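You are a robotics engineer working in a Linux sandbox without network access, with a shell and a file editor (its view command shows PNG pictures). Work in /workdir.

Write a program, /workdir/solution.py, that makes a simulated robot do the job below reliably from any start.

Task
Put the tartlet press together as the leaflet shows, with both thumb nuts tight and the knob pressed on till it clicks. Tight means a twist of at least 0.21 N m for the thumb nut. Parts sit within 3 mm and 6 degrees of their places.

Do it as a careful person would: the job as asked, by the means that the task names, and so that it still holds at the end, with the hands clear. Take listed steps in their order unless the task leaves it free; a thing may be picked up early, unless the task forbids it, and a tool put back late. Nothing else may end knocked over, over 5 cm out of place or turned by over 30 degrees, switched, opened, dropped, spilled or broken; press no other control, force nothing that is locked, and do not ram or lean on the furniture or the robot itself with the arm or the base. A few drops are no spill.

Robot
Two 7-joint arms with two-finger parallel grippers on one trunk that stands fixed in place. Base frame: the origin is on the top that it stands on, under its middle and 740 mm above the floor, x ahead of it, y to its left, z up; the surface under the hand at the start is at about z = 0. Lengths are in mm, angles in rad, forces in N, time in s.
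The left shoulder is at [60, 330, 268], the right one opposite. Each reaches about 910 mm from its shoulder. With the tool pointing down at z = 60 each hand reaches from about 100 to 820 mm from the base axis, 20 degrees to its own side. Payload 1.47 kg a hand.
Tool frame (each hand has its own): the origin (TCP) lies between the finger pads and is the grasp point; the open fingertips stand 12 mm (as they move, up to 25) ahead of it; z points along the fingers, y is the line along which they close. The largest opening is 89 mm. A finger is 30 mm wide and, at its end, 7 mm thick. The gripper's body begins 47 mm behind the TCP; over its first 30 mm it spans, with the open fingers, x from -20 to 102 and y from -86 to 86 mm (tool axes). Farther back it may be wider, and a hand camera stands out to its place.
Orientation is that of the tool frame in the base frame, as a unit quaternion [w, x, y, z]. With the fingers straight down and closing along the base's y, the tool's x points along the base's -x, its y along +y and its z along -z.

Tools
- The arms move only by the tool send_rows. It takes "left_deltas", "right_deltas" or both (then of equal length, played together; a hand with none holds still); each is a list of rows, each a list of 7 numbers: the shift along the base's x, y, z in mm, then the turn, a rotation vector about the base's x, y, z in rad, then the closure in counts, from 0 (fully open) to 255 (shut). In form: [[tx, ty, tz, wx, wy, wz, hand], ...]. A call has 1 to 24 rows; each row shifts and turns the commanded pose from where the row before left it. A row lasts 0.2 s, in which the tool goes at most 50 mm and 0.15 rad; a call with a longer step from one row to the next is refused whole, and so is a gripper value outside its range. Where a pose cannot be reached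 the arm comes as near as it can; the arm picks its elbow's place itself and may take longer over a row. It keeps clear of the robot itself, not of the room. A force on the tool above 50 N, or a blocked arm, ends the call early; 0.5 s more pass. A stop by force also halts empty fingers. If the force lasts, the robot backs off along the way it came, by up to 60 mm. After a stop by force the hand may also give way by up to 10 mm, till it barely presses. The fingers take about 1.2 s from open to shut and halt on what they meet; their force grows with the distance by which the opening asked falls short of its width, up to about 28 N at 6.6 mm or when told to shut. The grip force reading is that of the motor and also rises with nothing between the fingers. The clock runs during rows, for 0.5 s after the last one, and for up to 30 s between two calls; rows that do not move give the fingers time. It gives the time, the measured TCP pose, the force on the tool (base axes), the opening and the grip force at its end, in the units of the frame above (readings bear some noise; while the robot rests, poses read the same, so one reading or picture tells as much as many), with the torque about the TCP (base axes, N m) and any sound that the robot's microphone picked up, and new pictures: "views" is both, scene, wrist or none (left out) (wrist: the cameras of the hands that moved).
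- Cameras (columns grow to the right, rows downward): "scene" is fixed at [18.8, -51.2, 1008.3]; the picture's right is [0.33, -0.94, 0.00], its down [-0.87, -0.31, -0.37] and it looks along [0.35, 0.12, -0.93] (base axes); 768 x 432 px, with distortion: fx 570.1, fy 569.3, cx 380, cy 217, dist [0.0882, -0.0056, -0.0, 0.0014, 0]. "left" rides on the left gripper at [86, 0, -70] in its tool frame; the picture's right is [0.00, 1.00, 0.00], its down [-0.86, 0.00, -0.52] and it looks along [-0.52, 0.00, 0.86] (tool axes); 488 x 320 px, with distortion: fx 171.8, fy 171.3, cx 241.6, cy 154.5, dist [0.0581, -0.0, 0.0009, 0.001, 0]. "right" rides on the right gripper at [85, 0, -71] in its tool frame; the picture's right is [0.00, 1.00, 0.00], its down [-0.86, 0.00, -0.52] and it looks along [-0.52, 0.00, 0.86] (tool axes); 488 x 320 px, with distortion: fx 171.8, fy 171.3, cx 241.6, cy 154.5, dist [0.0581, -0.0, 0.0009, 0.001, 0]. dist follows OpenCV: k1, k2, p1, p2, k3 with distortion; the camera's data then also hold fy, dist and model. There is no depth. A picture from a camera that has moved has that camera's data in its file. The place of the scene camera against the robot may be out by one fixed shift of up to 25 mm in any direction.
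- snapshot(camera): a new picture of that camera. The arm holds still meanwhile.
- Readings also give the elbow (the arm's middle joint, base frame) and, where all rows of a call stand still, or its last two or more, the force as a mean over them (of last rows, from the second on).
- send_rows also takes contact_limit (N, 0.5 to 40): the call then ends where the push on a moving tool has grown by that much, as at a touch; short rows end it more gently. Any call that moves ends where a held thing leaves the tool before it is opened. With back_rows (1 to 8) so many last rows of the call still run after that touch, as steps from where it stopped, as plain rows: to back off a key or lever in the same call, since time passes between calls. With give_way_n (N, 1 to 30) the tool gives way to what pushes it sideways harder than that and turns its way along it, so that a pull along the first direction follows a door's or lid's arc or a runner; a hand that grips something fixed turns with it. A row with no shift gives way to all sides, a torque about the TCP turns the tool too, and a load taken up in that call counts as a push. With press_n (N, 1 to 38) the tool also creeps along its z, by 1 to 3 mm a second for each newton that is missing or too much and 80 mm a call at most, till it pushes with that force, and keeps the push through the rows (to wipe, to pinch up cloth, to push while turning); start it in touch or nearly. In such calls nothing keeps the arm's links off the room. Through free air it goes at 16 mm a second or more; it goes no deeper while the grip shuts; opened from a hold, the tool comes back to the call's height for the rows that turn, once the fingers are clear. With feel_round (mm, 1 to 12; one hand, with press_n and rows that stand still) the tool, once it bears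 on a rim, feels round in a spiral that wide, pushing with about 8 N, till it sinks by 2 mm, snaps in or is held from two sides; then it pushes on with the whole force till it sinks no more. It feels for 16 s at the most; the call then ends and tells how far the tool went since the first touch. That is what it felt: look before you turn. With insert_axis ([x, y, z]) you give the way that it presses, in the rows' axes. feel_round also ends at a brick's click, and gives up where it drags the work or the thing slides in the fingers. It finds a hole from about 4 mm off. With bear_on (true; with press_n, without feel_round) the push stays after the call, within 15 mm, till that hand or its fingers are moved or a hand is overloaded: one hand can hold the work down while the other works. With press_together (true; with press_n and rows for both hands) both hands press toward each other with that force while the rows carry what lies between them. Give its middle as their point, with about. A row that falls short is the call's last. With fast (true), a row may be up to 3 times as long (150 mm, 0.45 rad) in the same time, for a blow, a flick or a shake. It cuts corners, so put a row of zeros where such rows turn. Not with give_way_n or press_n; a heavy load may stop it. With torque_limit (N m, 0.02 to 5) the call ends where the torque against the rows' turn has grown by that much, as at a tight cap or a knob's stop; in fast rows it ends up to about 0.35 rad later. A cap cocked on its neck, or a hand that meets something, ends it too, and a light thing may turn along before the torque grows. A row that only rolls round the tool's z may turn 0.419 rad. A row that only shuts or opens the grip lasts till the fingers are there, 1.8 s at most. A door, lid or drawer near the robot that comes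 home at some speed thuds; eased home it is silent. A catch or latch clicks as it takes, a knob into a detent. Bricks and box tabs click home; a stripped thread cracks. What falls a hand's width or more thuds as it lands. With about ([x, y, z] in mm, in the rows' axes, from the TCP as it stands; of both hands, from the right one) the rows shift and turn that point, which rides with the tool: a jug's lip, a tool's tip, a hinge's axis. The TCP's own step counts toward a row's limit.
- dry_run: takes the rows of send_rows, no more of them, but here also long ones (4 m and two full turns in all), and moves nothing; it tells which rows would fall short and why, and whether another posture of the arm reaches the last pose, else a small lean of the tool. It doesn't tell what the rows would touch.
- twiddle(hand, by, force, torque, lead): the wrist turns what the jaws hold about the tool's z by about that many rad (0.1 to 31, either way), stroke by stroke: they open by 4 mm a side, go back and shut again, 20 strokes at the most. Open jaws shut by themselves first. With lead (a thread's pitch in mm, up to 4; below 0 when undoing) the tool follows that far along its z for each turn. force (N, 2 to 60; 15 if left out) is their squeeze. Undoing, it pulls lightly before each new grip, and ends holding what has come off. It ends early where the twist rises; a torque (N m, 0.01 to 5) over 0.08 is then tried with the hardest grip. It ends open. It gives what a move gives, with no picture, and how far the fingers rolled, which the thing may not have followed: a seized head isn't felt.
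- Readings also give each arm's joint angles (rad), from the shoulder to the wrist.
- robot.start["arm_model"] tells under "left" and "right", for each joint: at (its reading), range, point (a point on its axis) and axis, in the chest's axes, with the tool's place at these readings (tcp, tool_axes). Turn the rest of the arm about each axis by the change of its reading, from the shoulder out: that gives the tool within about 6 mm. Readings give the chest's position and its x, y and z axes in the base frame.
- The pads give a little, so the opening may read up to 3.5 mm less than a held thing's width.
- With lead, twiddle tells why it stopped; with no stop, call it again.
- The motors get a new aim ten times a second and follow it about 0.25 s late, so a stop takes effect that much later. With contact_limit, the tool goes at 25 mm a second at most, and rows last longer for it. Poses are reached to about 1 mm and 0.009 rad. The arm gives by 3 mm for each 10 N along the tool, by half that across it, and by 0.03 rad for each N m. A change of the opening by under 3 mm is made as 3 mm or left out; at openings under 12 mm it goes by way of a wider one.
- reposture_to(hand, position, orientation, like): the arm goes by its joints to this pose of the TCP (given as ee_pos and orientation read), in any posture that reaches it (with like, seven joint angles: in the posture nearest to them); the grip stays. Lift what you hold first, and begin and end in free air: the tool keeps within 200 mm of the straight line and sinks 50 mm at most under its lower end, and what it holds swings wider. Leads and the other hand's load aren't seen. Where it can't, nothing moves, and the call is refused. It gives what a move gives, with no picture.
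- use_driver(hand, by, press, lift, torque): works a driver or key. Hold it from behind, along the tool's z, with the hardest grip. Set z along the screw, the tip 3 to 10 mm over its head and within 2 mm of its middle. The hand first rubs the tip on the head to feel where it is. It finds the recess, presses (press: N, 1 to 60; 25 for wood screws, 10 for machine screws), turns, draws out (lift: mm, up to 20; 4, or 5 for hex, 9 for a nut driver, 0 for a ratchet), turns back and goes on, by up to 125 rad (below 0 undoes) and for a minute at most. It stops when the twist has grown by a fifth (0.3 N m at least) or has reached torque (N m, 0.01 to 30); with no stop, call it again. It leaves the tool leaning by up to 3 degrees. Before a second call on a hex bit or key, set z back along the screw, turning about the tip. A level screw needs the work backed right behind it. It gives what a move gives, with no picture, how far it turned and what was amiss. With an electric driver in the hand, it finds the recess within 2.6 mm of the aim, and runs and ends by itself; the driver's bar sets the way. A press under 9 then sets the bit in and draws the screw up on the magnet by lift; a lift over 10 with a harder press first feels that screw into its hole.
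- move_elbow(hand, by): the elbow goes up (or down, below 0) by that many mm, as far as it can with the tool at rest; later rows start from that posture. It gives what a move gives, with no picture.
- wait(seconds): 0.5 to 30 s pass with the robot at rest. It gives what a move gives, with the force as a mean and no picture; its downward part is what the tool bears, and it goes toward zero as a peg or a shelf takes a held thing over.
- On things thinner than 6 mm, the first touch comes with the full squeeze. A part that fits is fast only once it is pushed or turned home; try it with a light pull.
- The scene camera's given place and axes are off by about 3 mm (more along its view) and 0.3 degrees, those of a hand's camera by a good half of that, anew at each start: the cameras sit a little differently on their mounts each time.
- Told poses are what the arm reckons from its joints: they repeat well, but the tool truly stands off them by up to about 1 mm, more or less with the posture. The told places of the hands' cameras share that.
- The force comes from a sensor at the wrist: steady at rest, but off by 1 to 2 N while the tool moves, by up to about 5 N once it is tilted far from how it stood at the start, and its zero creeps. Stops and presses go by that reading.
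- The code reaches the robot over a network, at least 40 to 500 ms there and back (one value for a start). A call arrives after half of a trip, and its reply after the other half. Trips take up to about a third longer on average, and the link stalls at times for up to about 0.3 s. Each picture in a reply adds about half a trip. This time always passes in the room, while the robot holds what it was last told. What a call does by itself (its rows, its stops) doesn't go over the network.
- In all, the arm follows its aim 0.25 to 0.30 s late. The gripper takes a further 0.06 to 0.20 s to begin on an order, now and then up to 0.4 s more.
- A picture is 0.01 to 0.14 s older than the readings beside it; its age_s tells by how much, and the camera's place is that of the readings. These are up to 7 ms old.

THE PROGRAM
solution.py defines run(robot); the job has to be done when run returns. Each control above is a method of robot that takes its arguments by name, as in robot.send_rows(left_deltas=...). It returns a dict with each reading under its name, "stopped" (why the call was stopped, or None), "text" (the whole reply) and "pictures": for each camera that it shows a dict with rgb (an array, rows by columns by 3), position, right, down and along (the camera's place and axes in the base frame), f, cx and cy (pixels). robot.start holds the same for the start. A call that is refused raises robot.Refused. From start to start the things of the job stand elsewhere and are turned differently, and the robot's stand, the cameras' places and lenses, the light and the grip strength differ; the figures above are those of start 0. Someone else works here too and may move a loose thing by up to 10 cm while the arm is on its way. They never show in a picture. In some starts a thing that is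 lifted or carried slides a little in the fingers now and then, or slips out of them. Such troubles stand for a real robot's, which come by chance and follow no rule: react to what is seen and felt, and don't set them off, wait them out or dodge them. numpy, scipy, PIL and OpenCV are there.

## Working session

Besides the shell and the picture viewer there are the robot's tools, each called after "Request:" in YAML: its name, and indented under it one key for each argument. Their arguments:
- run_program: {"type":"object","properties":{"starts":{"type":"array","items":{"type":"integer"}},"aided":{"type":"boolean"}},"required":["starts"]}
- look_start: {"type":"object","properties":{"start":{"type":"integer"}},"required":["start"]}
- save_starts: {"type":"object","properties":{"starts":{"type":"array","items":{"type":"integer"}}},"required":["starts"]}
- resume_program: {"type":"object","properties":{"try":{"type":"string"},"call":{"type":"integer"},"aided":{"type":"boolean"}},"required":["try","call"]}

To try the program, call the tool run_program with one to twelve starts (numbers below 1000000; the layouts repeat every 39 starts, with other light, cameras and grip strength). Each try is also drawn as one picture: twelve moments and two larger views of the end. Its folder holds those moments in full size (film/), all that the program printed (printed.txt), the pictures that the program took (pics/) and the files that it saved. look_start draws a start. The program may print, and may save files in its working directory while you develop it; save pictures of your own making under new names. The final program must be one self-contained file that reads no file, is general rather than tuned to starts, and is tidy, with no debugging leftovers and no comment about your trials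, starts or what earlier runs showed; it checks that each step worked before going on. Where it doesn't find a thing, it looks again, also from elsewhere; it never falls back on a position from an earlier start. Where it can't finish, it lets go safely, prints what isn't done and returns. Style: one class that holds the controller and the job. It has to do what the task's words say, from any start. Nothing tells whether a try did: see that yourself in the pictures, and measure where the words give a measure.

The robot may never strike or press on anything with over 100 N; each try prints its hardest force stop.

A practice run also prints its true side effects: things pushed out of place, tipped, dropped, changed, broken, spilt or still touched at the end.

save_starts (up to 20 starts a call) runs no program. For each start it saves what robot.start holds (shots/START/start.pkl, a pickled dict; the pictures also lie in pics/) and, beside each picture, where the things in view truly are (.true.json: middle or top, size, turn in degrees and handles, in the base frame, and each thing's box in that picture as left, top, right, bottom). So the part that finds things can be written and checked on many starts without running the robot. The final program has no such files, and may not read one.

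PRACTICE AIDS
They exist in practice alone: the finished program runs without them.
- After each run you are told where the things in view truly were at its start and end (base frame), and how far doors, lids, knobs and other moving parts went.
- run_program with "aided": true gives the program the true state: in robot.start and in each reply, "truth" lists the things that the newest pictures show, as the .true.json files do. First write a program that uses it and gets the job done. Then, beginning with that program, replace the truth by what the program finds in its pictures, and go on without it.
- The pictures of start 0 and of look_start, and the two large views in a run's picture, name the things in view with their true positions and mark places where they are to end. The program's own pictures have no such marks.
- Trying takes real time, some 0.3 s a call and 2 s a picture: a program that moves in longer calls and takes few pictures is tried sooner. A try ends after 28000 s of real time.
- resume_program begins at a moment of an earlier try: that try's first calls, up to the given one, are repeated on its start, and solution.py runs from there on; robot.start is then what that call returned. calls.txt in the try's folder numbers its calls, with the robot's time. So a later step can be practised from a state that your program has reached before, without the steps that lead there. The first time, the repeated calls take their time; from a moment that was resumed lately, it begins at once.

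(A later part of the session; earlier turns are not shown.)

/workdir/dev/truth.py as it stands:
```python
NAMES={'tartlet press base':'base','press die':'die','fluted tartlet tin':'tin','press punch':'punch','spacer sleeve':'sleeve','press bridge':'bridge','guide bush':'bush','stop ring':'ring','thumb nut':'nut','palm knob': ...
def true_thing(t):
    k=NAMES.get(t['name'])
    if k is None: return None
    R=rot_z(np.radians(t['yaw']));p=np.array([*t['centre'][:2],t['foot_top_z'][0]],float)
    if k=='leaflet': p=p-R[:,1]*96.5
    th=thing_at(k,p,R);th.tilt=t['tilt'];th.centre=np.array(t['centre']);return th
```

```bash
        self.mounts = {hand: [] for hand in SIDE}  # measures of where each camera sits on its hand
        self.things = {}  # what stands on the table, by name
        self.lost = set()  # the names of the things that have to be searched for
        self.fitted = []  # the names of the parts on the press
        self.fast = set()  # the nuts that are tight and the knob once it has clicked
        self.held = None  # the part in the fingers, in the tool frame
        self.sheet = None  # the front of the leaflet
        self.bare = np.zeros(TABLE.shape[:2], bool)  # where the table's wood has been seen
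        self.bounds = []  # solids that stand for the wall and for what hasn't been seen yet
        self.dead_ends = set()  # a part's name with a hand that found no way to its place
        self.clicked = self.slid = False

    # Moving

    def reading(self, name, hand=None):
        return np.array(self.readings[f'{hand or self.hand}_{name}'], float)

    def pose(self, hand=None):
        w, x, y, z = self.reading('orientation', hand)
        return self.reading('ee_pos', hand), Rotation.from_quat([x, y, z, w]).as_matrix()

    def command(self, control, **arguments):
        """Calls a control of the robot and tells whether it ended at a limit that was asked for."""
        self.readings = control(**arguments)
        stopped = self.readings['stopped'] or ''
        self.clicked |= 'snap' in str(self.readings.get('heard'))
        if self.held and ('left the tool' in stopped or self.reading('gripper_width') < FITS[self.held.kind].width - 3.5):
            self.held = None
            self.lost.add(self.step)
            raise RuntimeError('the part slipped out of the fingers')
        if stopped and 'asked' not in stopped and 'feel_round' not in arguments:
            raise RuntimeError(stopped)
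        return bool(stopped)

    def rows(self, count, shift=(0, 0, 0), turn=(0, 0, 0), **options):
        """Sends `count` like rows; tells whether a limit ended them."""
        row = [*map(float, shift), *map(float, turn), self.closure[self.hand]]
        for done in range(0, count, 24):
            if self.command(self.robot.send_rows, **{f'{self.hand}_deltas': [row] * min(24, count - done)}, **options):
                return True
        return False

    def move(self, p, R=None, step=40.0, **options):
        """Takes the tool straight to a pose; tells whether a limit ended the move."""
        here, axes = self.pose()
        turn = np.zeros(3) if R is None else Rotation.from_matrix(R @ axes.T).as_rotvec()
        count = int(max(1, np.ceil(norm(p - here) / step), np.ceil(norm(turn) / 0.12)))
        return self.rows(count, (p - here) / count, turn / count, **options)

    def settle(self, p, R):
        """Takes the tool to a pose and corrects what it falls short by."""
        for _ in range(3):
            self.move(p, R, step=25)
            here, axes = self.pose()
            if norm(here - p) < 0.45 and norm(axes - R) < 0.009:
                break
        if norm(here - p) > 2.5:
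            raise RuntimeError('the arm fell short of its aim')

    def lower_to(self, p, R=None):
        if self.move(p, R, step=5, contact_limit=4):
            raise RuntimeError('the fingers met something on their way down')

    def rise(self, height):
        """Lifts the TCP straight up to a height, gently at first."""
        distance = height - self.pose()[0][2]
        if distance > 1:
            steps = np.diff(np.minimum([0, 4, 12, 30, *range(60, int(distance) + 41, 40)], distance))
            rows = [[0, 0, float(step), 0, 0, 0, self.closure[self.hand]] for step in steps if step > 0]
            self.command(self.robot.send_rows, **{f'{self.hand}_deltas': rows})

    def get_clear(self):
        self.rise(min(self.pose()[0][2] + 130, 240))

    def grip(self, opening):
        self.closure[self.hand] = int(np.clip(round((OPEN - opening) / 0.35), 0, 255))
        self.rows(1)

    def let_go(self):
        opening, self.held = FITS[self.held.kind].width + 11, None
        self.grip(opening)

    # The room as it is known

    def on_press(self, name, height=None, base=None):
        """A part as it sits on the press, or with its foot at another height."""
        base, kind = base or self.things['base'], kind_of(name)
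        x = {'1': POST_X, '2': -POST_X}.get(name[-1], 0)
        return thing_at(kind, base.p + base.R @ (x, 0, FITS[kind].home if height is None else height), base.R)

    def whole(self, thing):
        """A thing with all that is fitted to it."""
        return joined(thing, [self.on_press(name, base=thing) for name in self.fitted]) if thing.kind == 'base' else thing

    def in_hand(self):
        """The held part in the base frame."""
        p, R = self.pose()
        return thing_at(self.held.kind, p + R @ self.held.p, R @ self.held.R)

    def scenery(self, *without):
        """The solids of all that stands on the table, but for the things named."""
        things = [thing for name, thing in self.things.items() if name not in without]
        things += [self.on_press(name) for name in self.fitted if name not in without and 'base' not in without]
        return [s for thing in things for s in solids_of(thing)] + ([leaflet_behind(self.sheet)] if self.sheet else [])

    def tool_balls(self, hand):
        balls = hand_balls(self.reading('gripper_width', hand))
        return np.vstack([balls, balls_of(self.held)]) if self.held and hand == self.hand else balls

    def arm_solids(self, hand, q):
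        centres, radii, _ = arm_balls(hand, q, self.tool_balls(hand))
        return [solid(c, (r, r, r), rounded=3, pad=BODY_MARGIN) for c, r in zip(centres, radii) if r > 12]

    def obstacles(self, hand, without=None, other_parked=False):
        """All that an arm has to keep clear of, but for the part named."""
        other, solids = OTHER[hand], TRUNK + self.bounds + self.scenery(without)
        if other_parked:
            return solids + [pillar(*SHOULDER[other][:2], 60, 220, 900, BODY_MARGIN)]
        return solids + self.arm_solids(other, self.reading('joint angles', other))

    def fence(self):
        """Solids that hold the wall, which is behind the leaflet, beyond the table's wood and clear of the arms as they started."""
        arms = [arm_balls(hand, np.array(self.robot.start[f'{hand}_joint angles']), hand_balls(OPEN)) for hand in SIDE]
        points = np.vstack([TABLE[self.bare], *SHOULDER.values(), *(arm[0] for arm in arms)])
        radii = np.r_[np.zeros(self.bare.sum()), 190, 190, np.concatenate([arm[1] for arm in arms])]
        ways = rot_z(YAWS)
        if self.sheet:
            ways = rot_z(np.arctan2(self.sheet.R[1, 1], self.sheet.R[0, 1]) + np.linspace(-0.44, 0.44, 7))
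        return [solid(axes[:, 0] * ((points @ axes[:, 0] + radii).max() + 300) + 700 * UP, (300, 2000, 900), axes, pad=10) for axes in ways]

    def free_spots(self, radius):
        """Bare places on the table, those in easy reach of both arms first."""
        spots = TABLE[::4, ::4][ndimage.distance_transform_edt(self.bare)[::4, ::4] * CELL > 0.6 * radius]
        spots = spots[gaps(self.obstacles(self.hand, other_parked=True), spots + 20 * UP, radius) > 0]
        return spots[np.argsort(sum((norm(spots[:, :2] - s[:2], axis=1) - 430) ** 2 for s in SHOULDER.values()))]

    # Getting the arms about

    def travel(self, hand, goal):
        """Takes an arm to a posture by a clear way; tells whether there was one."""
        for piece in (1.1, 0.6, 0.3):
            q = self.reading('joint angles', hand)
            path = route(hand, q, goal, self.tool_balls(hand), self.obstacles(hand), self.random)
            if path is None:
                return False
            stops = [stop for a, b in zip([q] + path, path)
                     for stop in np.linspace(a, b, int((np.abs(b - a) * (1, 1, 1, 1, 1, 1, 0.35)).max() / piece) + 2)[1:]]
            try:
                if all(self.reposture(hand, stop) for stop in stops):
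                    return True
            except self.robot.Refused:
                continue
        return False

    def reposture(self, hand, q):
        p, R = link_frames(hand, q)[7]
        self.command(self.robot.reposture_to, hand=hand, position=p.tolist(), like=q.tolist(),
                     orientation=np.roll(Rotation.from_matrix(R).as_quat(), 1).tolist())
        return np.abs(self.reading('joint angles', hand) - q).max() < 0.35

    def park(self, hand, plans=()):
        """Stands an arm upright, out of the way of the other arm's best plan; tells whether it could."""
        q, solids = self.reading('joint angles', hand), self.obstacles(hand)
        goals = np.tile(PARKED, (29, 1))
        goals[:, 0], goals[:, 6] = np.linspace(-2.8, 2.8, 29), np.clip(q[6], -2.5, 2.5)
        goals = np.vstack([goals, q]) if self.pose(hand)[0][2] > 950 else goals
        if plans:
            plan = min(plans, key=lambda plan: plan.cost)
            solids += [s for posture in (plan.q, plan.top) for s in self.arm_solids(plan.hand, posture)]
        gap = arm_clearance(hand, goals, self.tool_balls(hand), solids)
        cost = np.abs(goals - q).max(1) + np.abs(goals[:, 0] - q[0]) - np.minimum(gap, 50) / 6
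        return any((goal == q).all() or self.travel(hand, goal) for goal in goals[np.argsort(cost)[:4]])

    def go_to_start_of(self, plans):
        """Goes to the upper end of the best of a hand's approaches that can be got to; gives that approach, or None."""
        if not plans or not self.park(OTHER[plans[0].hand], plans):
            return None
        self.hand = hand = plans[0].hand
        tops, q = np.array([plan.top for plan in plans]), self.reading('joint angles')
        gap = arm_clearance(hand, tops, self.tool_balls(hand), self.obstacles(hand))
        cost = np.array([plan.cost for plan in plans]) + norm((tops - q) * JOINT_SWEEP, axis=1) / 700 + 10 * (gap < 0)
        for _ in range(5):
            best = cost.argmin()
            if self.travel(hand, tops[best]) and self.can_descend(plans[best].rise):
                return plans[best]
            cost[np.abs(tops - tops[best]).max(1) < 0.6] += 20
        return None

    def can_descend(self, distance):
        rows = [[0, 0, -float(distance) / 4, 0, 0, 0, self.closure[self.hand]]] * 4
        return not distance or 'fall short' not in self.robot.dry_run(**{f'{self.hand}_deltas': rows})['text']

    def by_cost(self, choices):
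        """The hands' sets of approaches that aren't empty, the best first; a change of hands costs a little."""
        return sorted(filter(None, choices), key=lambda plans: min(plan.cost for plan in plans) + 1.2 * (plans[0].hand != self.hand))

    # Looking

    def look(self, hand=None, picture=None):
        """The view from a hand's camera. Its open fingers, which are in the picture, tell where it sits on the hand."""
        hand = hand or self.hand
        p, R = self.pose(hand)
        view = view_of(picture or self.robot.snapshot(camera=hand)['pictures'][hand], p + R @ CAMERA)
        if self.reading('gripper_width', hand) > OPEN - 0.5:
            fingers = align([view], thing_at('fingers', p, R), np.c_[R.T * 8, np.zeros((3, 3))])[0]
            self.mounts[hand].append(CAMERA + R.T @ (p - fingers.p))
        view.eye = p + R @ np.median(self.mounts[hand] or [CAMERA], 0)
        arms = [arm_balls(arm, self.reading('joint angles', arm), hand_balls(self.reading('gripper_width', arm))) for arm in SIDE]
        view.robot = TRUNK + [solid(c, (r, r, r), rounded=3) for centres, radii, _ in arms for c, r in zip(centres, radii)
                              if norm(c - view.eye) > r + 22]
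        self.bare |= wood_in(view)
        if self.held:
            self.follow_held(view)
            view.robot += solids_of(self.in_hand())
        return view

    def follow_held(self, view):
        """Notes how the part in the fingers has slid or tipped."""
        (p, R), part, view.blockers = self.pose(), self.in_hand(), view.robot
        tip = 0.1 * R[:, 1]
        motions = [(*R[:, 0] * 3, 0, 0, 0), (*R[:, 2] * 11, 0, 0, 0), (*np.cross(tip, part.p - p - 18 * R[:, 2]), *tip)]
        seen, strength = align([view], part, motions, 0.06)
        if strength > 0.45 and has_moved(seen, part, 2.2):
            self.held = gripped(seen, p, R)

    def look_round(self, place, height, spread, count):
        """Views from look-outs on a spiral round a place, with the camera turned toward it."""
        for k in range(count):
            away = 2.4 * k + self.random.uniform(-0.4, 0.4)
            p = np.r_[place[:2], height] + rot_z(away)[:, 0] * spread * np.sqrt(k + 0.5)
            R = pointing_down(away + np.pi + np.linspace(-1.2, 1.2, 7), 0.4)
            choices = (approaches(hand, np.tile(p, (7, 1)), R, OPEN, self.obstacles(hand, other_parked=True), 0, 0)
                       for hand in ([self.hand] if self.held else SIDE))
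            if any(self.go_to_start_of(plans) for plans in self.by_cost(choices)[:1]):
                if not self.held:
                    self.grip(OPEN)
                yield self.look()

    def finds(self, view, name, rests):
        """All that looks like a thing at one of its rests (floor, tilt) in a view."""
        kind, view.blockers = kind_of(name), view.robot + self.scenery(name)
        low, high = LIGHTNESS.get(kind, (-9, 9))
        found = (placed([view], self.whole(thing), 14) for thing in guesses(view, kind, rests, covered(view, view.robot + self.scenery(name, 'rack'))))
        return [find for find in found if find.shown > 0.75 and find.sureness > SURE + 0.05
                and (low < find.light < high or (find.thing.kind == 'tin' and find.thing.R[2, 2] < 0))]

    def note(self, name, thing, view):
        """Keeps a thing's pose; the press keeps its ends."""
        flipped = name == 'base' and name in self.things and thing.R[:, 0] @ self.things[name].R[:, 0] < 0
        self.things[name] = thing_at(thing.kind, thing.p, thing.R @ HALF_TURN if flipped else thing.R)
        self.things[name].seen_from = norm(thing.p - view.eye)
        self.lost.discard(name)

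    def locate(self, name, view, least_shown):
        """Looks for a thing where it was and then for one standing elsewhere; gives False if it is gone from the view."""
        known, view.blockers = self.things.get(name), view.robot + self.scenery(name)
        if known:
            distance = norm(known.p - view.eye)
            if distance > 650 or edges_in(view, self.whole(known))[3] < least_shown:
                return True
            find = placed([view], self.whole(known), 10)
            if find.sureness > SURE:
                if distance < max(known.seen_from, 350):
                    self.note(name, find.thing, view)
                return True
        finds = self.finds(view, name, [(RACK_TOP * (name in SLEEVES), 0)]) if not known or not known.fallen else []
        if finds:
            self.note(name, max(finds, key=lambda find: find.sureness).thing, view)
        return bool(finds)

    def take_stock(self, view, but=None):
        """Corrects the places of the loose things that a view shows, and looks in it for those not yet found."""
        for name in SOUGHT:
            if name != but and name not in self.fitted:
                self.locate(name, view, 0.75)
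        pair = [self.things[name] for name in SLEEVES if name in self.things and not self.things[name].fallen]
        if len(pair) == 2:
            way = pair[0].p - pair[1].p
            if abs(norm(way) - 80) < 10:
                self.things['rack'] = thing_at('rack', pair[1].p * (1, 1, 0) + way / 2, rot_z(np.arctan2(way[1], way[0])))
            elif 'rack' not in self.things:
                for name in SLEEVES:
                    del self.things[name]

    def survey(self):
        """Looks about, with the hands kept high, till the leaflet and all the parts are found."""
        views = [self.look(hand, self.robot.start['pictures'][hand]) for hand in SIDE]
        for self.hand in SIDE:
            self.rise(340)
            views.append(self.look())

        def all_found(new):
            self.sheet = find_sheet(views) or self.sheet
            self.bounds = self.fence() + [solid((0, 0, 0), (2000, 2000, 140 if self.sheet else 280), below=True)]
            for view in new:
                self.take_stock(view)
            return self.sheet and all(name in self.things for name in (*SOUGHT, 'rack'))

        all_found(views)
        for hand in SIDE:
            if self.park(hand):
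                self.look(hand)
        centre = self.things['base'].p if 'base' in self.things else np.array([280.0, 0, 0])
        for view in self.look_round(centre, 360, 140, 30):
            views = views[-11:] + [view]
            if all_found([view]) and len(views) > 5:
                break
        self.bounds = self.fence()
        missing = [name for name in SOUGHT if name not in self.things]
        if missing:
            raise RuntimeError(f'not found: {", ".join(missing)}')

    def search(self, name):
        """Finds a thing that is lost, and makes out from two more sides how it lies."""
        place = self.things[name].p if name in self.things else self.pose()[0]
        rests = [(floor, tilt) for tilt in RESTS[kind_of(name)] for floor in {0, RACK_TOP * (name in SLEEVES)}]
        for view in self.look_round(place, 300, 120, 24):
            if name != 'base' and self.is_home(name, view):
                self.things.pop(name, None)
                self.lost.discard(name)
                return self.fitted.append(name)
            finds = self.finds(view, name, rests)
            if finds:
                break
        else:
            raise RuntimeError(f'the {name} was not found')
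        self.things[name], views = max(finds, key=lambda find: find.sureness).thing, [view]
        self.things[name].pieces = SHAPES[kind_of(name)]
        for view in self.look_round(self.things[name].p, 300 if self.held else 190, 85, 8):
            more = self.finds(view, name, rests)
            views, finds = views + [view] * bool(more), finds + more
            if len(views) == 3:
                break
        best = max((placed(views[-2:], find.thing, 14) for find in finds), key=lambda find: find.evidence)
        if best.sureness < SURE:
            raise RuntimeError(f'the {name} could not be made out')
        self.note(name, best.thing, views[-1])
        self.things[name].fallen = name != 'base'

    def is_home(self, name, view):
        view.blockers = view.robot + self.scenery(name)
        find = placed([view], self.on_press(name), 3)
        return find.shown > 0.6 and find.sureness > 0.3

    def check(self, name, view, planned):
        """Makes sure that a thing is still about where it was planned for."""
        if not self.locate(name, view, 0.1):
            self.lost.add(name)
            raise RuntimeError(f'the {name} is not where it was')
        if has_moved(self.things[name], planned, 12):
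            raise RuntimeError(f'the {name} has moved')

    # Choosing grasps

    def grasp_plans(self, hand, name, part, leans=(0,), least=70):
        """Approaches for taking a part; one that has fallen over is best taken so that the hand can stand it up."""
        heading = part.R[:, 0 if part.kind == 'bridge' else 2]
        yaws = YAWS if is_spun(part) else np.arctan2(heading[1], heading[0]) + np.array([0, np.pi])
        p, R = grasp_poses(part, *(a.ravel() for a in np.meshgrid(yaws, leans)))
        solids = self.obstacles(hand, name, other_parked=True)
        for aside in (0, 20, -20, 36, -36) if part.kind == 'bridge' else (0,):
            plans = approaches(hand, p + aside * part.R[:, 0], R, opening_for(part.kind), solids, least, 190)
            if plans:
                break
        for plan in plans:
            lean = lean_for(gripped(part, plan.p, plan.R))
            plan.cost += 15 * abs(lean - np.clip(lean, *LEANS)) + 2 * abs(plan.R[2, 0])
        return plans

    def fit_plans(self, hand, name, held):
        """Approaches for bringing a part home on the press."""
        fit, home = FITS[held.kind], self.on_press(name)
        turns = home.R @ rot_z(np.array([0, np.pi])) if held.kind == 'bridge' else rot_z(YAWS)
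        solids = self.obstacles(hand, name, other_parked=True)
        least = max(fit.entry + 18, 150) - fit.home
        plans = approaches(hand, *tool_for(held, home.p, turns), fit.width + 11, solids, least, least + 40)
        if held.kind == 'nut' and plans:
            spans = free_turn(hand, np.array([plan.q for plan in plans]), home.p, fit.width + 11, solids, -1)
            for plan, span in zip(plans, spans):
                plan.cost += 8 / (span + 0.4)
            plans = [plan for plan, span in zip(plans, spans) if span > 0.7]
        return plans

    def ways_to_fit(self, name):
        """The approaches of each hand that can fit a part; a hand that has found no way before is the last choice."""
        fits = {hand: self.fit_plans(hand, name, plain_hold(kind_of(name))) for hand in SIDE}
        fits = {hand: plans for hand, plans in fits.items() if plans}
        if not fits:
            raise RuntimeError('no hand reaches its place on the press')
        return {hand: plans for hand, plans in fits.items() if (name, hand) not in self.dead_ends} or fits

    def ways_to_take(self, name):
        """Sets of grasps for a part, the best first: those from which a hand can go on to fit it, then any."""
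        part, direct = self.things[name], []
        for hand, fits in self.ways_to_fit(name).items() if is_upright(part) else ():
            direct.append(self.grasp_plans(hand, name, part))
            for plan in direct[-1]:
                plan.cost += min(norm((plan.top - fit.top) * JOINT_SWEEP) / 700 + fit.cost for fit in fits)
        yield from self.by_cost(direct)
        for leans, least in (((-0.58, -0.3, 0, 0.3, 0.6, 0.95), 70), (np.arange(-0.75, 1.1, 0.15), 25)):
            yield from self.by_cost(self.grasp_plans(hand, name, part, leans, least) for hand in SIDE)

    # Handling the parts

    def take(self, name):
        """Takes a part off the table, looking at it again on the way down."""
        planned, fit = self.things[name], FITS[kind_of(name)]
        plan = next(filter(None, map(self.go_to_start_of, self.ways_to_take(name))), None)
        if not plan:
            raise RuntimeError('no hand reaches the part')
        self.grip(opening_for(planned.kind))

        def grasp(height=0):
            part = self.things[name]
            turn = part.R @ planned.R.T
            return part.p + turn @ (plan.p + height * UP - planned.p), turn @ plan.R

        view = self.look()
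        self.take_stock(view, but=name)
        self.check(name, view, planned)
        if clearances(*(a[None] for a in grasp()), opening_for(planned.kind), self.scenery(name), plan.rise) < -1.5:
            raise RuntimeError('something is in the way of the hand')
        for _ in range(4):
            before = self.things[name]
            self.settle(*grasp(min(45, plan.rise)))
            self.check(name, self.look(), planned)
            if not has_moved(self.things[name], before, 3):
                break
        self.settle(*grasp(min(45, plan.rise)))
        self.lower_to(*grasp())
        self.check(name, self.look(), planned)
        self.settle(*grasp())
        self.grip(fit.width - 4.5 if planned.kind == 'tin' else 0)
        if abs(self.reading('gripper_width') - fit.width) > 2.5:
            self.grip(opening_for(planned.kind))
            self.lost.add(name)
            raise RuntimeError('the fingers did not close on the part')
        self.held = gripped(self.things.pop(name), *self.pose())
        self.rise(plan.p[2] + plan.rise)

    def set_down(self, name):
        """Sets the held part down, as upright as can be, on a free spot from where a hand can take it to the press."""
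        self.look()
        kind, lean = self.held.kind, lean_for(self.held)
        axes, solids = pointing_down(YAWS, np.clip(lean, *LEANS)), self.obstacles(self.hand, other_parked=True)
        hands = [hand for hand in SIDE if self.fit_plans(hand, name, plain_hold(kind)) and (name, hand) not in self.dead_ends]

        def poses(spot, R):
            part = resting(thing_at(kind, spot, R[0] @ self.held.R), 0)
            return above(0, part.p - R @ self.held.p, R, FITS[kind].width)

        for spot in self.free_spots(110 if kind == 'bridge' else 70)[:40]:
            plans = approaches(self.hand, poses(spot, axes), axes, FITS[kind].width + 11, solids, 70, 150)
            if plans and (not hands or any(self.grasp_plans(hand, name, thing_at(kind, spot)) for hand in hands)):
                plan = self.go_to_start_of(plans)
                if plan:
                    break
        else:
            raise RuntimeError('there is no free spot for the part')
        self.look()
        p, = poses(spot, plan.R[None])
        self.move(p + 16 * UP, plan.R)
        self.move(p - 10 * UP, step=2, contact_limit=3)
        self.things[name] = resting(self.in_hand(), 0)
        if is_upright(self.things[name]) and abs(lean) < 0.7:
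            self.things[name] = thing_at(kind, self.in_hand().p * (1, 1, 0), rot_z(np.arctan2(plan.R[1, 0], plan.R[0, 0])), fallen=True)
        else:
            self.lost.add(name)
        self.let_go()
        self.rise(plan.p[2] + plan.rise)

    def fit(self, name):
        """Brings the held part to its place on the press and lets it go; sets it down if it can't be fitted as it is held."""
        fit, planned = FITS[self.held.kind], self.things['base']
        if abs(lean_for(self.held)) > 0.2:
            return self.set_down(name)
        plan = self.go_to_start_of(self.fit_plans(self.hand, name, self.held))
        if not plan:
            self.dead_ends.add((name, self.hand))
            return self.set_down(name)
        axes = planned.R.T @ plan.R @ self.held.R

        def pose_at(height):
            return tool_for(self.held, self.on_press(name, height).p, self.things['base'].R @ axes)

        self.check('base', self.look(), planned)
        self.move(*pose_at(fit.entry + 9))
        self.check('base', self.look(), planned)
        self.settle(*pose_at(fit.entry + 5))
        self.insert(fit)
        if name == 'die':
            self.make_room()
        self.fitted.append(name)
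        if self.held.kind != 'nut':
            self.let_go()
        self.fasten(name)
        self.rise(plan.p[2] + plan.rise)

    def insert(self, fit):
        """Lowers the held part till it bears where it should, feeling round for the way in where it stops short."""
        kind, down = self.held.kind, dict(press_n=6, insert_axis=[0, 0, -1])
        end = POST_TOP - 2 if kind == 'nut' else fit.home
        # Where the part has slid up in the fingers, they bear first and it drops the rest of the way.
        drop = 0 if kind in ('nut', 'knob') else max(plain_hold(kind).p[2] - self.held.p[2], 0)
        self.move(self.pose()[0] - (self.in_hand().p[2] - max(min(fit.entry, POST_TOP) - 9, end - 6)) * UP, step=2.5, contact_limit=4)
        for _ in range(5):
            height = self.in_hand().p[2]
            if height - drop < end + {'knob': 5, 'nut': 3}.get(kind, 3.3):
                return
            self.rows(int(min(height - end, 70) / 3) + 3, give_way_n=2, **down)
            if self.in_hand().p[2] > max(height - 2, end + drop + 5):
                self.rows(2, feel_round=5, **down)
        raise RuntimeError('the part does not go in')

    def make_room(self):
        """Slides the press a little, by the die in its seat, if a post is too near a column for a hand to work there."""
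        base, start = self.things['base'], self.pose()[0]
        away = min(((self.on_press(post).p - shoulder) * (1, 1, 0) for post in SLEEVES for shoulder in SHOULDER.values()), key=norm)
        if norm(away) > 155 or self.slid:
            return
        others = np.vstack([balls_of(thing) for thing in self.things.values() if thing is not base])
        for shift in 46 * rot_z(np.array([0, 0.25, -0.25, 0.5, -0.5, 0.75, -0.75])) @ away / norm(away):
            if gaps(solids_of(thing_at('base', base.p + shift, base.R)), others[:, :3], others[:, 3]).min() > 4:
                self.slid = True
                for _ in range(2):
                    self.move(start + shift, step=3)
                base.p += (self.pose()[0] - start) * (1, 1, 0)
                return

    def fasten(self, name):
        if name == 'knob':
            self.press_knob()
        elif kind_of(name) == 'nut':
            self.screw_down(name)

    def fasten_again(self, name):
        """Goes back to a nut or to the knob, which is on the press but not yet fast."""
        planned = self.things['base']
        plan = next(filter(None, map(self.go_to_start_of, self.by_cost(self.ways_to_fit(name).values()))), None)
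        if not plan:
            raise RuntimeError('no hand finds a way to the press')
        self.grip(FITS[kind_of(name)].width + 11)
        self.check('base', self.look(), planned)
        p = plan.p + self.on_press(name).p - self.on_press(name, base=planned).p
        self.settle(p + 32 * UP, plan.R)
        if name != 'knob':
            self.lower_to(p + 3 * UP)
            self.grip(0)
            if self.reading('gripper_width') < FITS['nut'].width - 4:
                self.fitted.remove(name)
                self.lost.add(name)
                raise RuntimeError('the nut is not on its post')
        self.fasten(name)
        self.rise(plan.p[2] + plan.rise)

    def screw_down(self, name):
        """Turns the nut that is in the fingers, stroke by stroke, till it stands a firm twist; ends with them open."""
        home, solids, opening = self.on_press(name).p, self.obstacles(self.hand, name), FITS['nut'].width + 10
        lowest = home[2] + plain_hold('nut').p[2] + 3
        self.held, turned = None, 0

        def swing(way, **options):
            angle = max(free_turn(self.hand, self.reading('joint angles')[None], home, opening, solids, way)[0], 0.1)
            count = int(np.ceil(angle / (0.4 if norm(self.pose()[1][:2, 2]) < 0.02 else 0.145) - 1e-6))
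            return angle, self.rows(count, turn=way * UP * angle / count, **options)

        try:
            while turned < 75:
                if self.rows(5, turn=-UP * 0.02, torque_limit=NUT_TWIST):
                    return self.fast.add(name)
                angle, tight = swing(-1, torque_limit=NUT_TWIST, press_n=3, insert_axis=[0, 0, -1])
                if tight and self.rows(5, turn=-UP * 0.02, torque_limit=NUT_TWIST):
                    return self.fast.add(name)
                turned += max(angle, 0.9)
                self.grip(opening)
                swing(1)
                p, R = self.pose()
                self.move(np.r_[home[:2], max(p[2], lowest)], pointing_down(np.arctan2(R[0, 1], -R[1, 1])))
                self.grip(0)
            raise RuntimeError('the nut does not get tight')
        finally:
            self.grip(opening)

    def press_knob(self):
        """Pushes on the knob with the shut fingers, harder and harder till it clicks."""
        top = self.on_press('knob', FITS['knob'].home + 35 + fingertip(0)).p
        self.rise(top[2] + 18)
        self.grip(0)
        self.move(top + UP * 12)
        self.move(top - UP * 4, step=2, contact_limit=4)
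        for force in (12, 18, 24, 30, 36):
            self.rows(4, press_n=force)
            if self.clicked:
                return self.fast.add('knob')
        raise RuntimeError('the knob does not click')

    # The steps

    def advance(self, name):
        """Does the next thing toward fitting a part; tells whether it is seen to be done."""
        if self.lost:
            self.search('base' if 'base' in self.lost else name)
        elif self.held:
            self.fit(name)
        elif name not in self.fitted:
            self.take(name)
        elif kind_of(name) in ('nut', 'knob') and name not in self.fast:
            self.fasten_again(name)
        else:
            view = self.look()
            self.check('base', view, self.things['base'])
            if self.is_home(name, view):
                return True
            self.fitted.remove(name)
            self.lost.add(name)
        return False

    def do_step(self, name):
        self.step, troubles, clear = name, 0, True
        for _ in range(40):
            try:
                if not clear:
                    clear = True
                    self.get_clear()
                if self.advance(name):
                    return
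            except (RuntimeError, self.robot.Refused) as trouble:
                print(f'{name}: {trouble}')
                troubles, clear = troubles + 1, False
                if troubles > 12:
                    break
        raise RuntimeError(f'the {name} could not be fitted')

    def withdraw(self):
        """Sets down what is still held and takes the hand away."""
        for _ in range(3):
            try:
                self.get_clear()
                if self.held:
                    self.set_down(self.step)
                self.park(self.hand)
                return
            except (RuntimeError, self.robot.Refused) as trouble:
                print(f'Withdrawing: {trouble}')

    def run(self):
        done = 0
        try:
            self.survey()
            for name in STEPS:
                self.do_step(name)
                done += 1
        except (RuntimeError, self.robot.Refused) as trouble:
            print(f'Stopped: {trouble}. Not done: {", ".join(STEPS[done:])}.')
        self.withdraw()
E
python - <<'E'
s=open('/workdir/dev/geo.py').read()
s=s.replace('''def thing_at(kind, p, R=np.eye(3), pieces=None):
    return SimpleNamespace(kind=kind, p=np.array(p, float), R=np.array(R, float), pieces=pieces or SHAPES.get(kind))''','''def thing_at(kind, p, R=np.eye(3), pieces=None, fallen=False):
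    return SimpleNamespace(kind=kind, p=np.array(p, float), R=np.array(R, float), pieces=pieces or SHAPES.get(kind), fallen=fallen, seen_from=np.inf)''')
open('/workdir/dev/geo.py','w').write(s)
s=open('/workdir/dev/plan.py').read()
s=s.replace('''def approaches(''','''def clearances(p, R, opening, solids, rise):
    """The least gap between the solids and a hand that goes straight up from each of the poses (p, R)."""
    balls, line = hand_balls(opening), p[:, None] + np.linspace(0, rise, 12)[:, None] * UP
    return gaps(solids, line[:, :, None] + (balls[:, :3] @ transposed(R))[:, None], balls[:, 3]).min((1, 2))


def approaches(''')
s=s.replace('''    line = p[:, None] + np.linspace(0, least, 12)[:, None] * UP
    room = gaps(solids, line[:, :, None] + (balls[:, :3] @ transposed(R))[:, None], balls[:, 3]).min((1, 2))
    pose = np''','''    room = clearances(p, R, opening, solids, least)
    pose = np''')
open('/workdir/dev/plan.py','w').write(s)
E
```

```text
(no output)
```

```bash
cd /workdir && ls -la dev tmp | head -120 && cat dev/build.sh && wc -l dev/*.py
```

```text
dev:
total 160
drwxr-xr-x 2 agent agent  4096 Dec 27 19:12 .
drwxr-xr-x 8 agent agent  4096 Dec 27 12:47 ..
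-rw-r--r-- 1 agent agent   137 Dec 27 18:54 build.sh
-rw-r--r-- 1 agent agent  1156 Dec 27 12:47 camlib.py
-rw-r--r-- 1 agent agent  7689 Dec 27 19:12 find.py
-rw-r--r-- 1 agent agent  9701 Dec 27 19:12 geo.py
-rw-r--r-- 1 agent agent   350 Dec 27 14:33 head.py
-rw-r--r-- 1 agent agent 36640 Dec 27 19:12 job.py
-rw-r--r-- 1 agent agent 24413 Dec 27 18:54 job0.py
-rw-r--r-- 1 agent agent  4595 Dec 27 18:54 kin.py
-rw-r--r-- 1 agent agent  2101 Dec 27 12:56 kin0.py
-rw-r--r-- 1 agent agent  4375 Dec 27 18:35 mock.py
-rw-r--r-- 1 agent agent  1627 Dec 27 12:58 ov.py
-rw-r--r-- 1 agent agent  4874 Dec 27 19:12 plan.py
-rw-r--r-- 1 agent agent  8018 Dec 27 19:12 see.py
-rwxr-xr-x 1 agent agent   346 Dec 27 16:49 show.sh
-rw-r--r-- 1 agent agent  7104 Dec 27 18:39 stub.py
-rw-r--r-- 1 agent agent   552 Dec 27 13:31 truth.py
-rw-r--r-- 1 agent agent  1853 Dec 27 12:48 xbase.py

tmp:
total 24332
drwxr-xr-x 2 agent agent    4096 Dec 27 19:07 .
drwxr-xr-x 8 agent agent    4096 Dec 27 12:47 ..
-rw-r--r-- 1 agent agent  224464 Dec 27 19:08 a.png
-rw-r--r-- 1 agent agent   47422 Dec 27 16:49 aided008.py
-rw-r--r-- 1 agent agent   50012 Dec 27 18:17 aided011.py
-rw-r--r-- 1 agent agent   80556 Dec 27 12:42 allt.pkl
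-rw-r--r-- 1 agent agent 2713798 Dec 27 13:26 b.png
-rw-r--r-- 1 agent agent    1964 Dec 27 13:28 col.py
-rw-r--r-- 1 agent agent     755 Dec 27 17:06 cs.py
-rw-r--r-- 1 agent agent     500 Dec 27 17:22 d1.py
-rw-r--r-- 1 agent agent    1164 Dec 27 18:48 d10.py
-rw-r--r-- 1 agent agent     205 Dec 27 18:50 d11.py
-rw-r--r-- 1 agent agent     700 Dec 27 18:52 d12.py
-rw-r--r-- 1 agent agent     805 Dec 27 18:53 d13.py
-rw-r--r-- 1 agent agent    1413 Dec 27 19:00 d14.py
-rw-r--r-- 1 agent agent     580 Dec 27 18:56 d15.py
-rw-r--r-- 1 agent agent    1024 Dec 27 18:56 d16.py
-rw-r--r-- 1 agent agent    1359 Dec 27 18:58 d17.py
-rw-r--r-- 1 agent agent     940 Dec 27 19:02 d18.py
-rw-r--r-- 1 agent agent     688 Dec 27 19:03 d19.py
-rw-r--r-- 1 agent agent     612 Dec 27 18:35 d2.py
-rw-r--r-- 1 agent agent    1293 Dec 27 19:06 d20.py
-rw-r--r-- 1 agent agent    1274 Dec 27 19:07 d21.py
-rw-r--r-- 1 agent agent    1552 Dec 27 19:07 d22.py
-rw-r--r-- 1 agent agent     887 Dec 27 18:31 d3.py
-rw-r--r-- 1 agent agent     810 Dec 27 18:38 d4.py
-rw-r--r-- 1 agent agent     317 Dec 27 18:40 d5.py
-rw-r--r-- 1 agent agent     983 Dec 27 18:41 d6.py
-rw-r--r-- 1 agent agent    2349 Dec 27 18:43 d7.py
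-rw-r--r-- 1 agent agent    1523 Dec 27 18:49 d8.py
-rw-r--r-- 1 agent agent     739 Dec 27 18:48 d9.py
-rw-r--r-- 1 agent agent    2264 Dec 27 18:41 data.py
-rw-r--r-- 1 agent agent     747 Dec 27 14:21 dbg.py
-rw-r--r-- 1 agent agent    3046 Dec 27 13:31 feas.py
-rw-r--r-- 1 agent agent     737 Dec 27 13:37 feas2.py
-rw-r--r-- 1 agent agent    4548 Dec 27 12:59 k.py
-rw-r--r-- 1 agent agent 1157861 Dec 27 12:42 leaf0.png
-rw-r--r-- 1 agent agent    1248 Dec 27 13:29 lf.py
-rw-r--r-- 1 agent agent   17388 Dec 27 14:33 lib.py
-rw-r--r-- 1 agent agent    2238 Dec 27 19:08 m1.txt
-rw-r--r-- 1 agent agent    2505 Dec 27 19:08 m2.txt
-rw-r--r-- 1 agent agent  175185 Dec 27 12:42 map.png
-rw-r--r-- 1 agent agent    1306 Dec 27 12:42 map.py
-rw-r--r-- 1 agent agent     943 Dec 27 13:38 mast.py
-rw-r--r-- 1 agent agent    2158 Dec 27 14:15 mock.txt
-rw-r--r-- 1 agent agent    3376 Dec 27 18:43 mounts.pkl
-rw-r--r-- 1 agent agent   14582 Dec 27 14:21 noroute31.pkl
-rw-r--r-- 1 agent agent   14261 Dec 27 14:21 noroute9.pkl
-rw-r--r-- 1 agent agent  221234 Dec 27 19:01 o1.pkl
-rw-r--r-- 1 agent agent  337855 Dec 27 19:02 o2.pkl
-rw-r--r-- 1 agent agent 1195523 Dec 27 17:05 probe.pkl
-rw-r--r-- 1 agent agent     901 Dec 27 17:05 probe.py
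-rw-r--r-- 1 agent agent    1195 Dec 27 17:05 probe2.py
-rw-r--r-- 1 agent agent     900 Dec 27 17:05 probe3.py
-rw-r--r-- 1 agent agent     379 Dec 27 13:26 sheet.py
-rw-r--r-- 1 agent agent 4803791 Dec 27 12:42 sheet0.png
-rw-r--r-- 1 agent agent 4526773 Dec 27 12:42 sheet10.png
-rw-r--r-- 1 agent agent 4788184 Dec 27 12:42 sheet20.png
-rw-r--r-- 1 agent agent 4252100 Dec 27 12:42 sheet30.png
-rw-r--r-- 1 agent agent     920 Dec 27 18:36 sl.py
-rw-r--r-- 1 agent agent   66420 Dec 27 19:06 solm.py
-rw-r--r-- 1 agent agent    1221 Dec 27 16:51 stall.py
-rw-r--r-- 1 agent agent    1116 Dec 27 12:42 stat.py
-rw-r--r-- 1 agent agent     929 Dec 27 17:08 z1.py
cd /workdir; cat dev/head.py dev/kin.py dev/geo.py dev/plan.py dev/see.py dev/find.py dev/job0.py dev/truth.py dev/stub.py > solution.py
    22 dev/camlib.py
   131 dev/find.py
   185 dev/geo.py
    11 dev/head.py
   733 dev/job.py
   514 dev/job0.py
   101 dev/kin.py
    32 dev/kin0.py
    65 dev/mock.py
    26 dev/ov.py
    93 dev/plan.py
   125 dev/see.py
   110 dev/stub.py
     7 dev/truth.py
    32 dev/xbase.py
  2187 total
```

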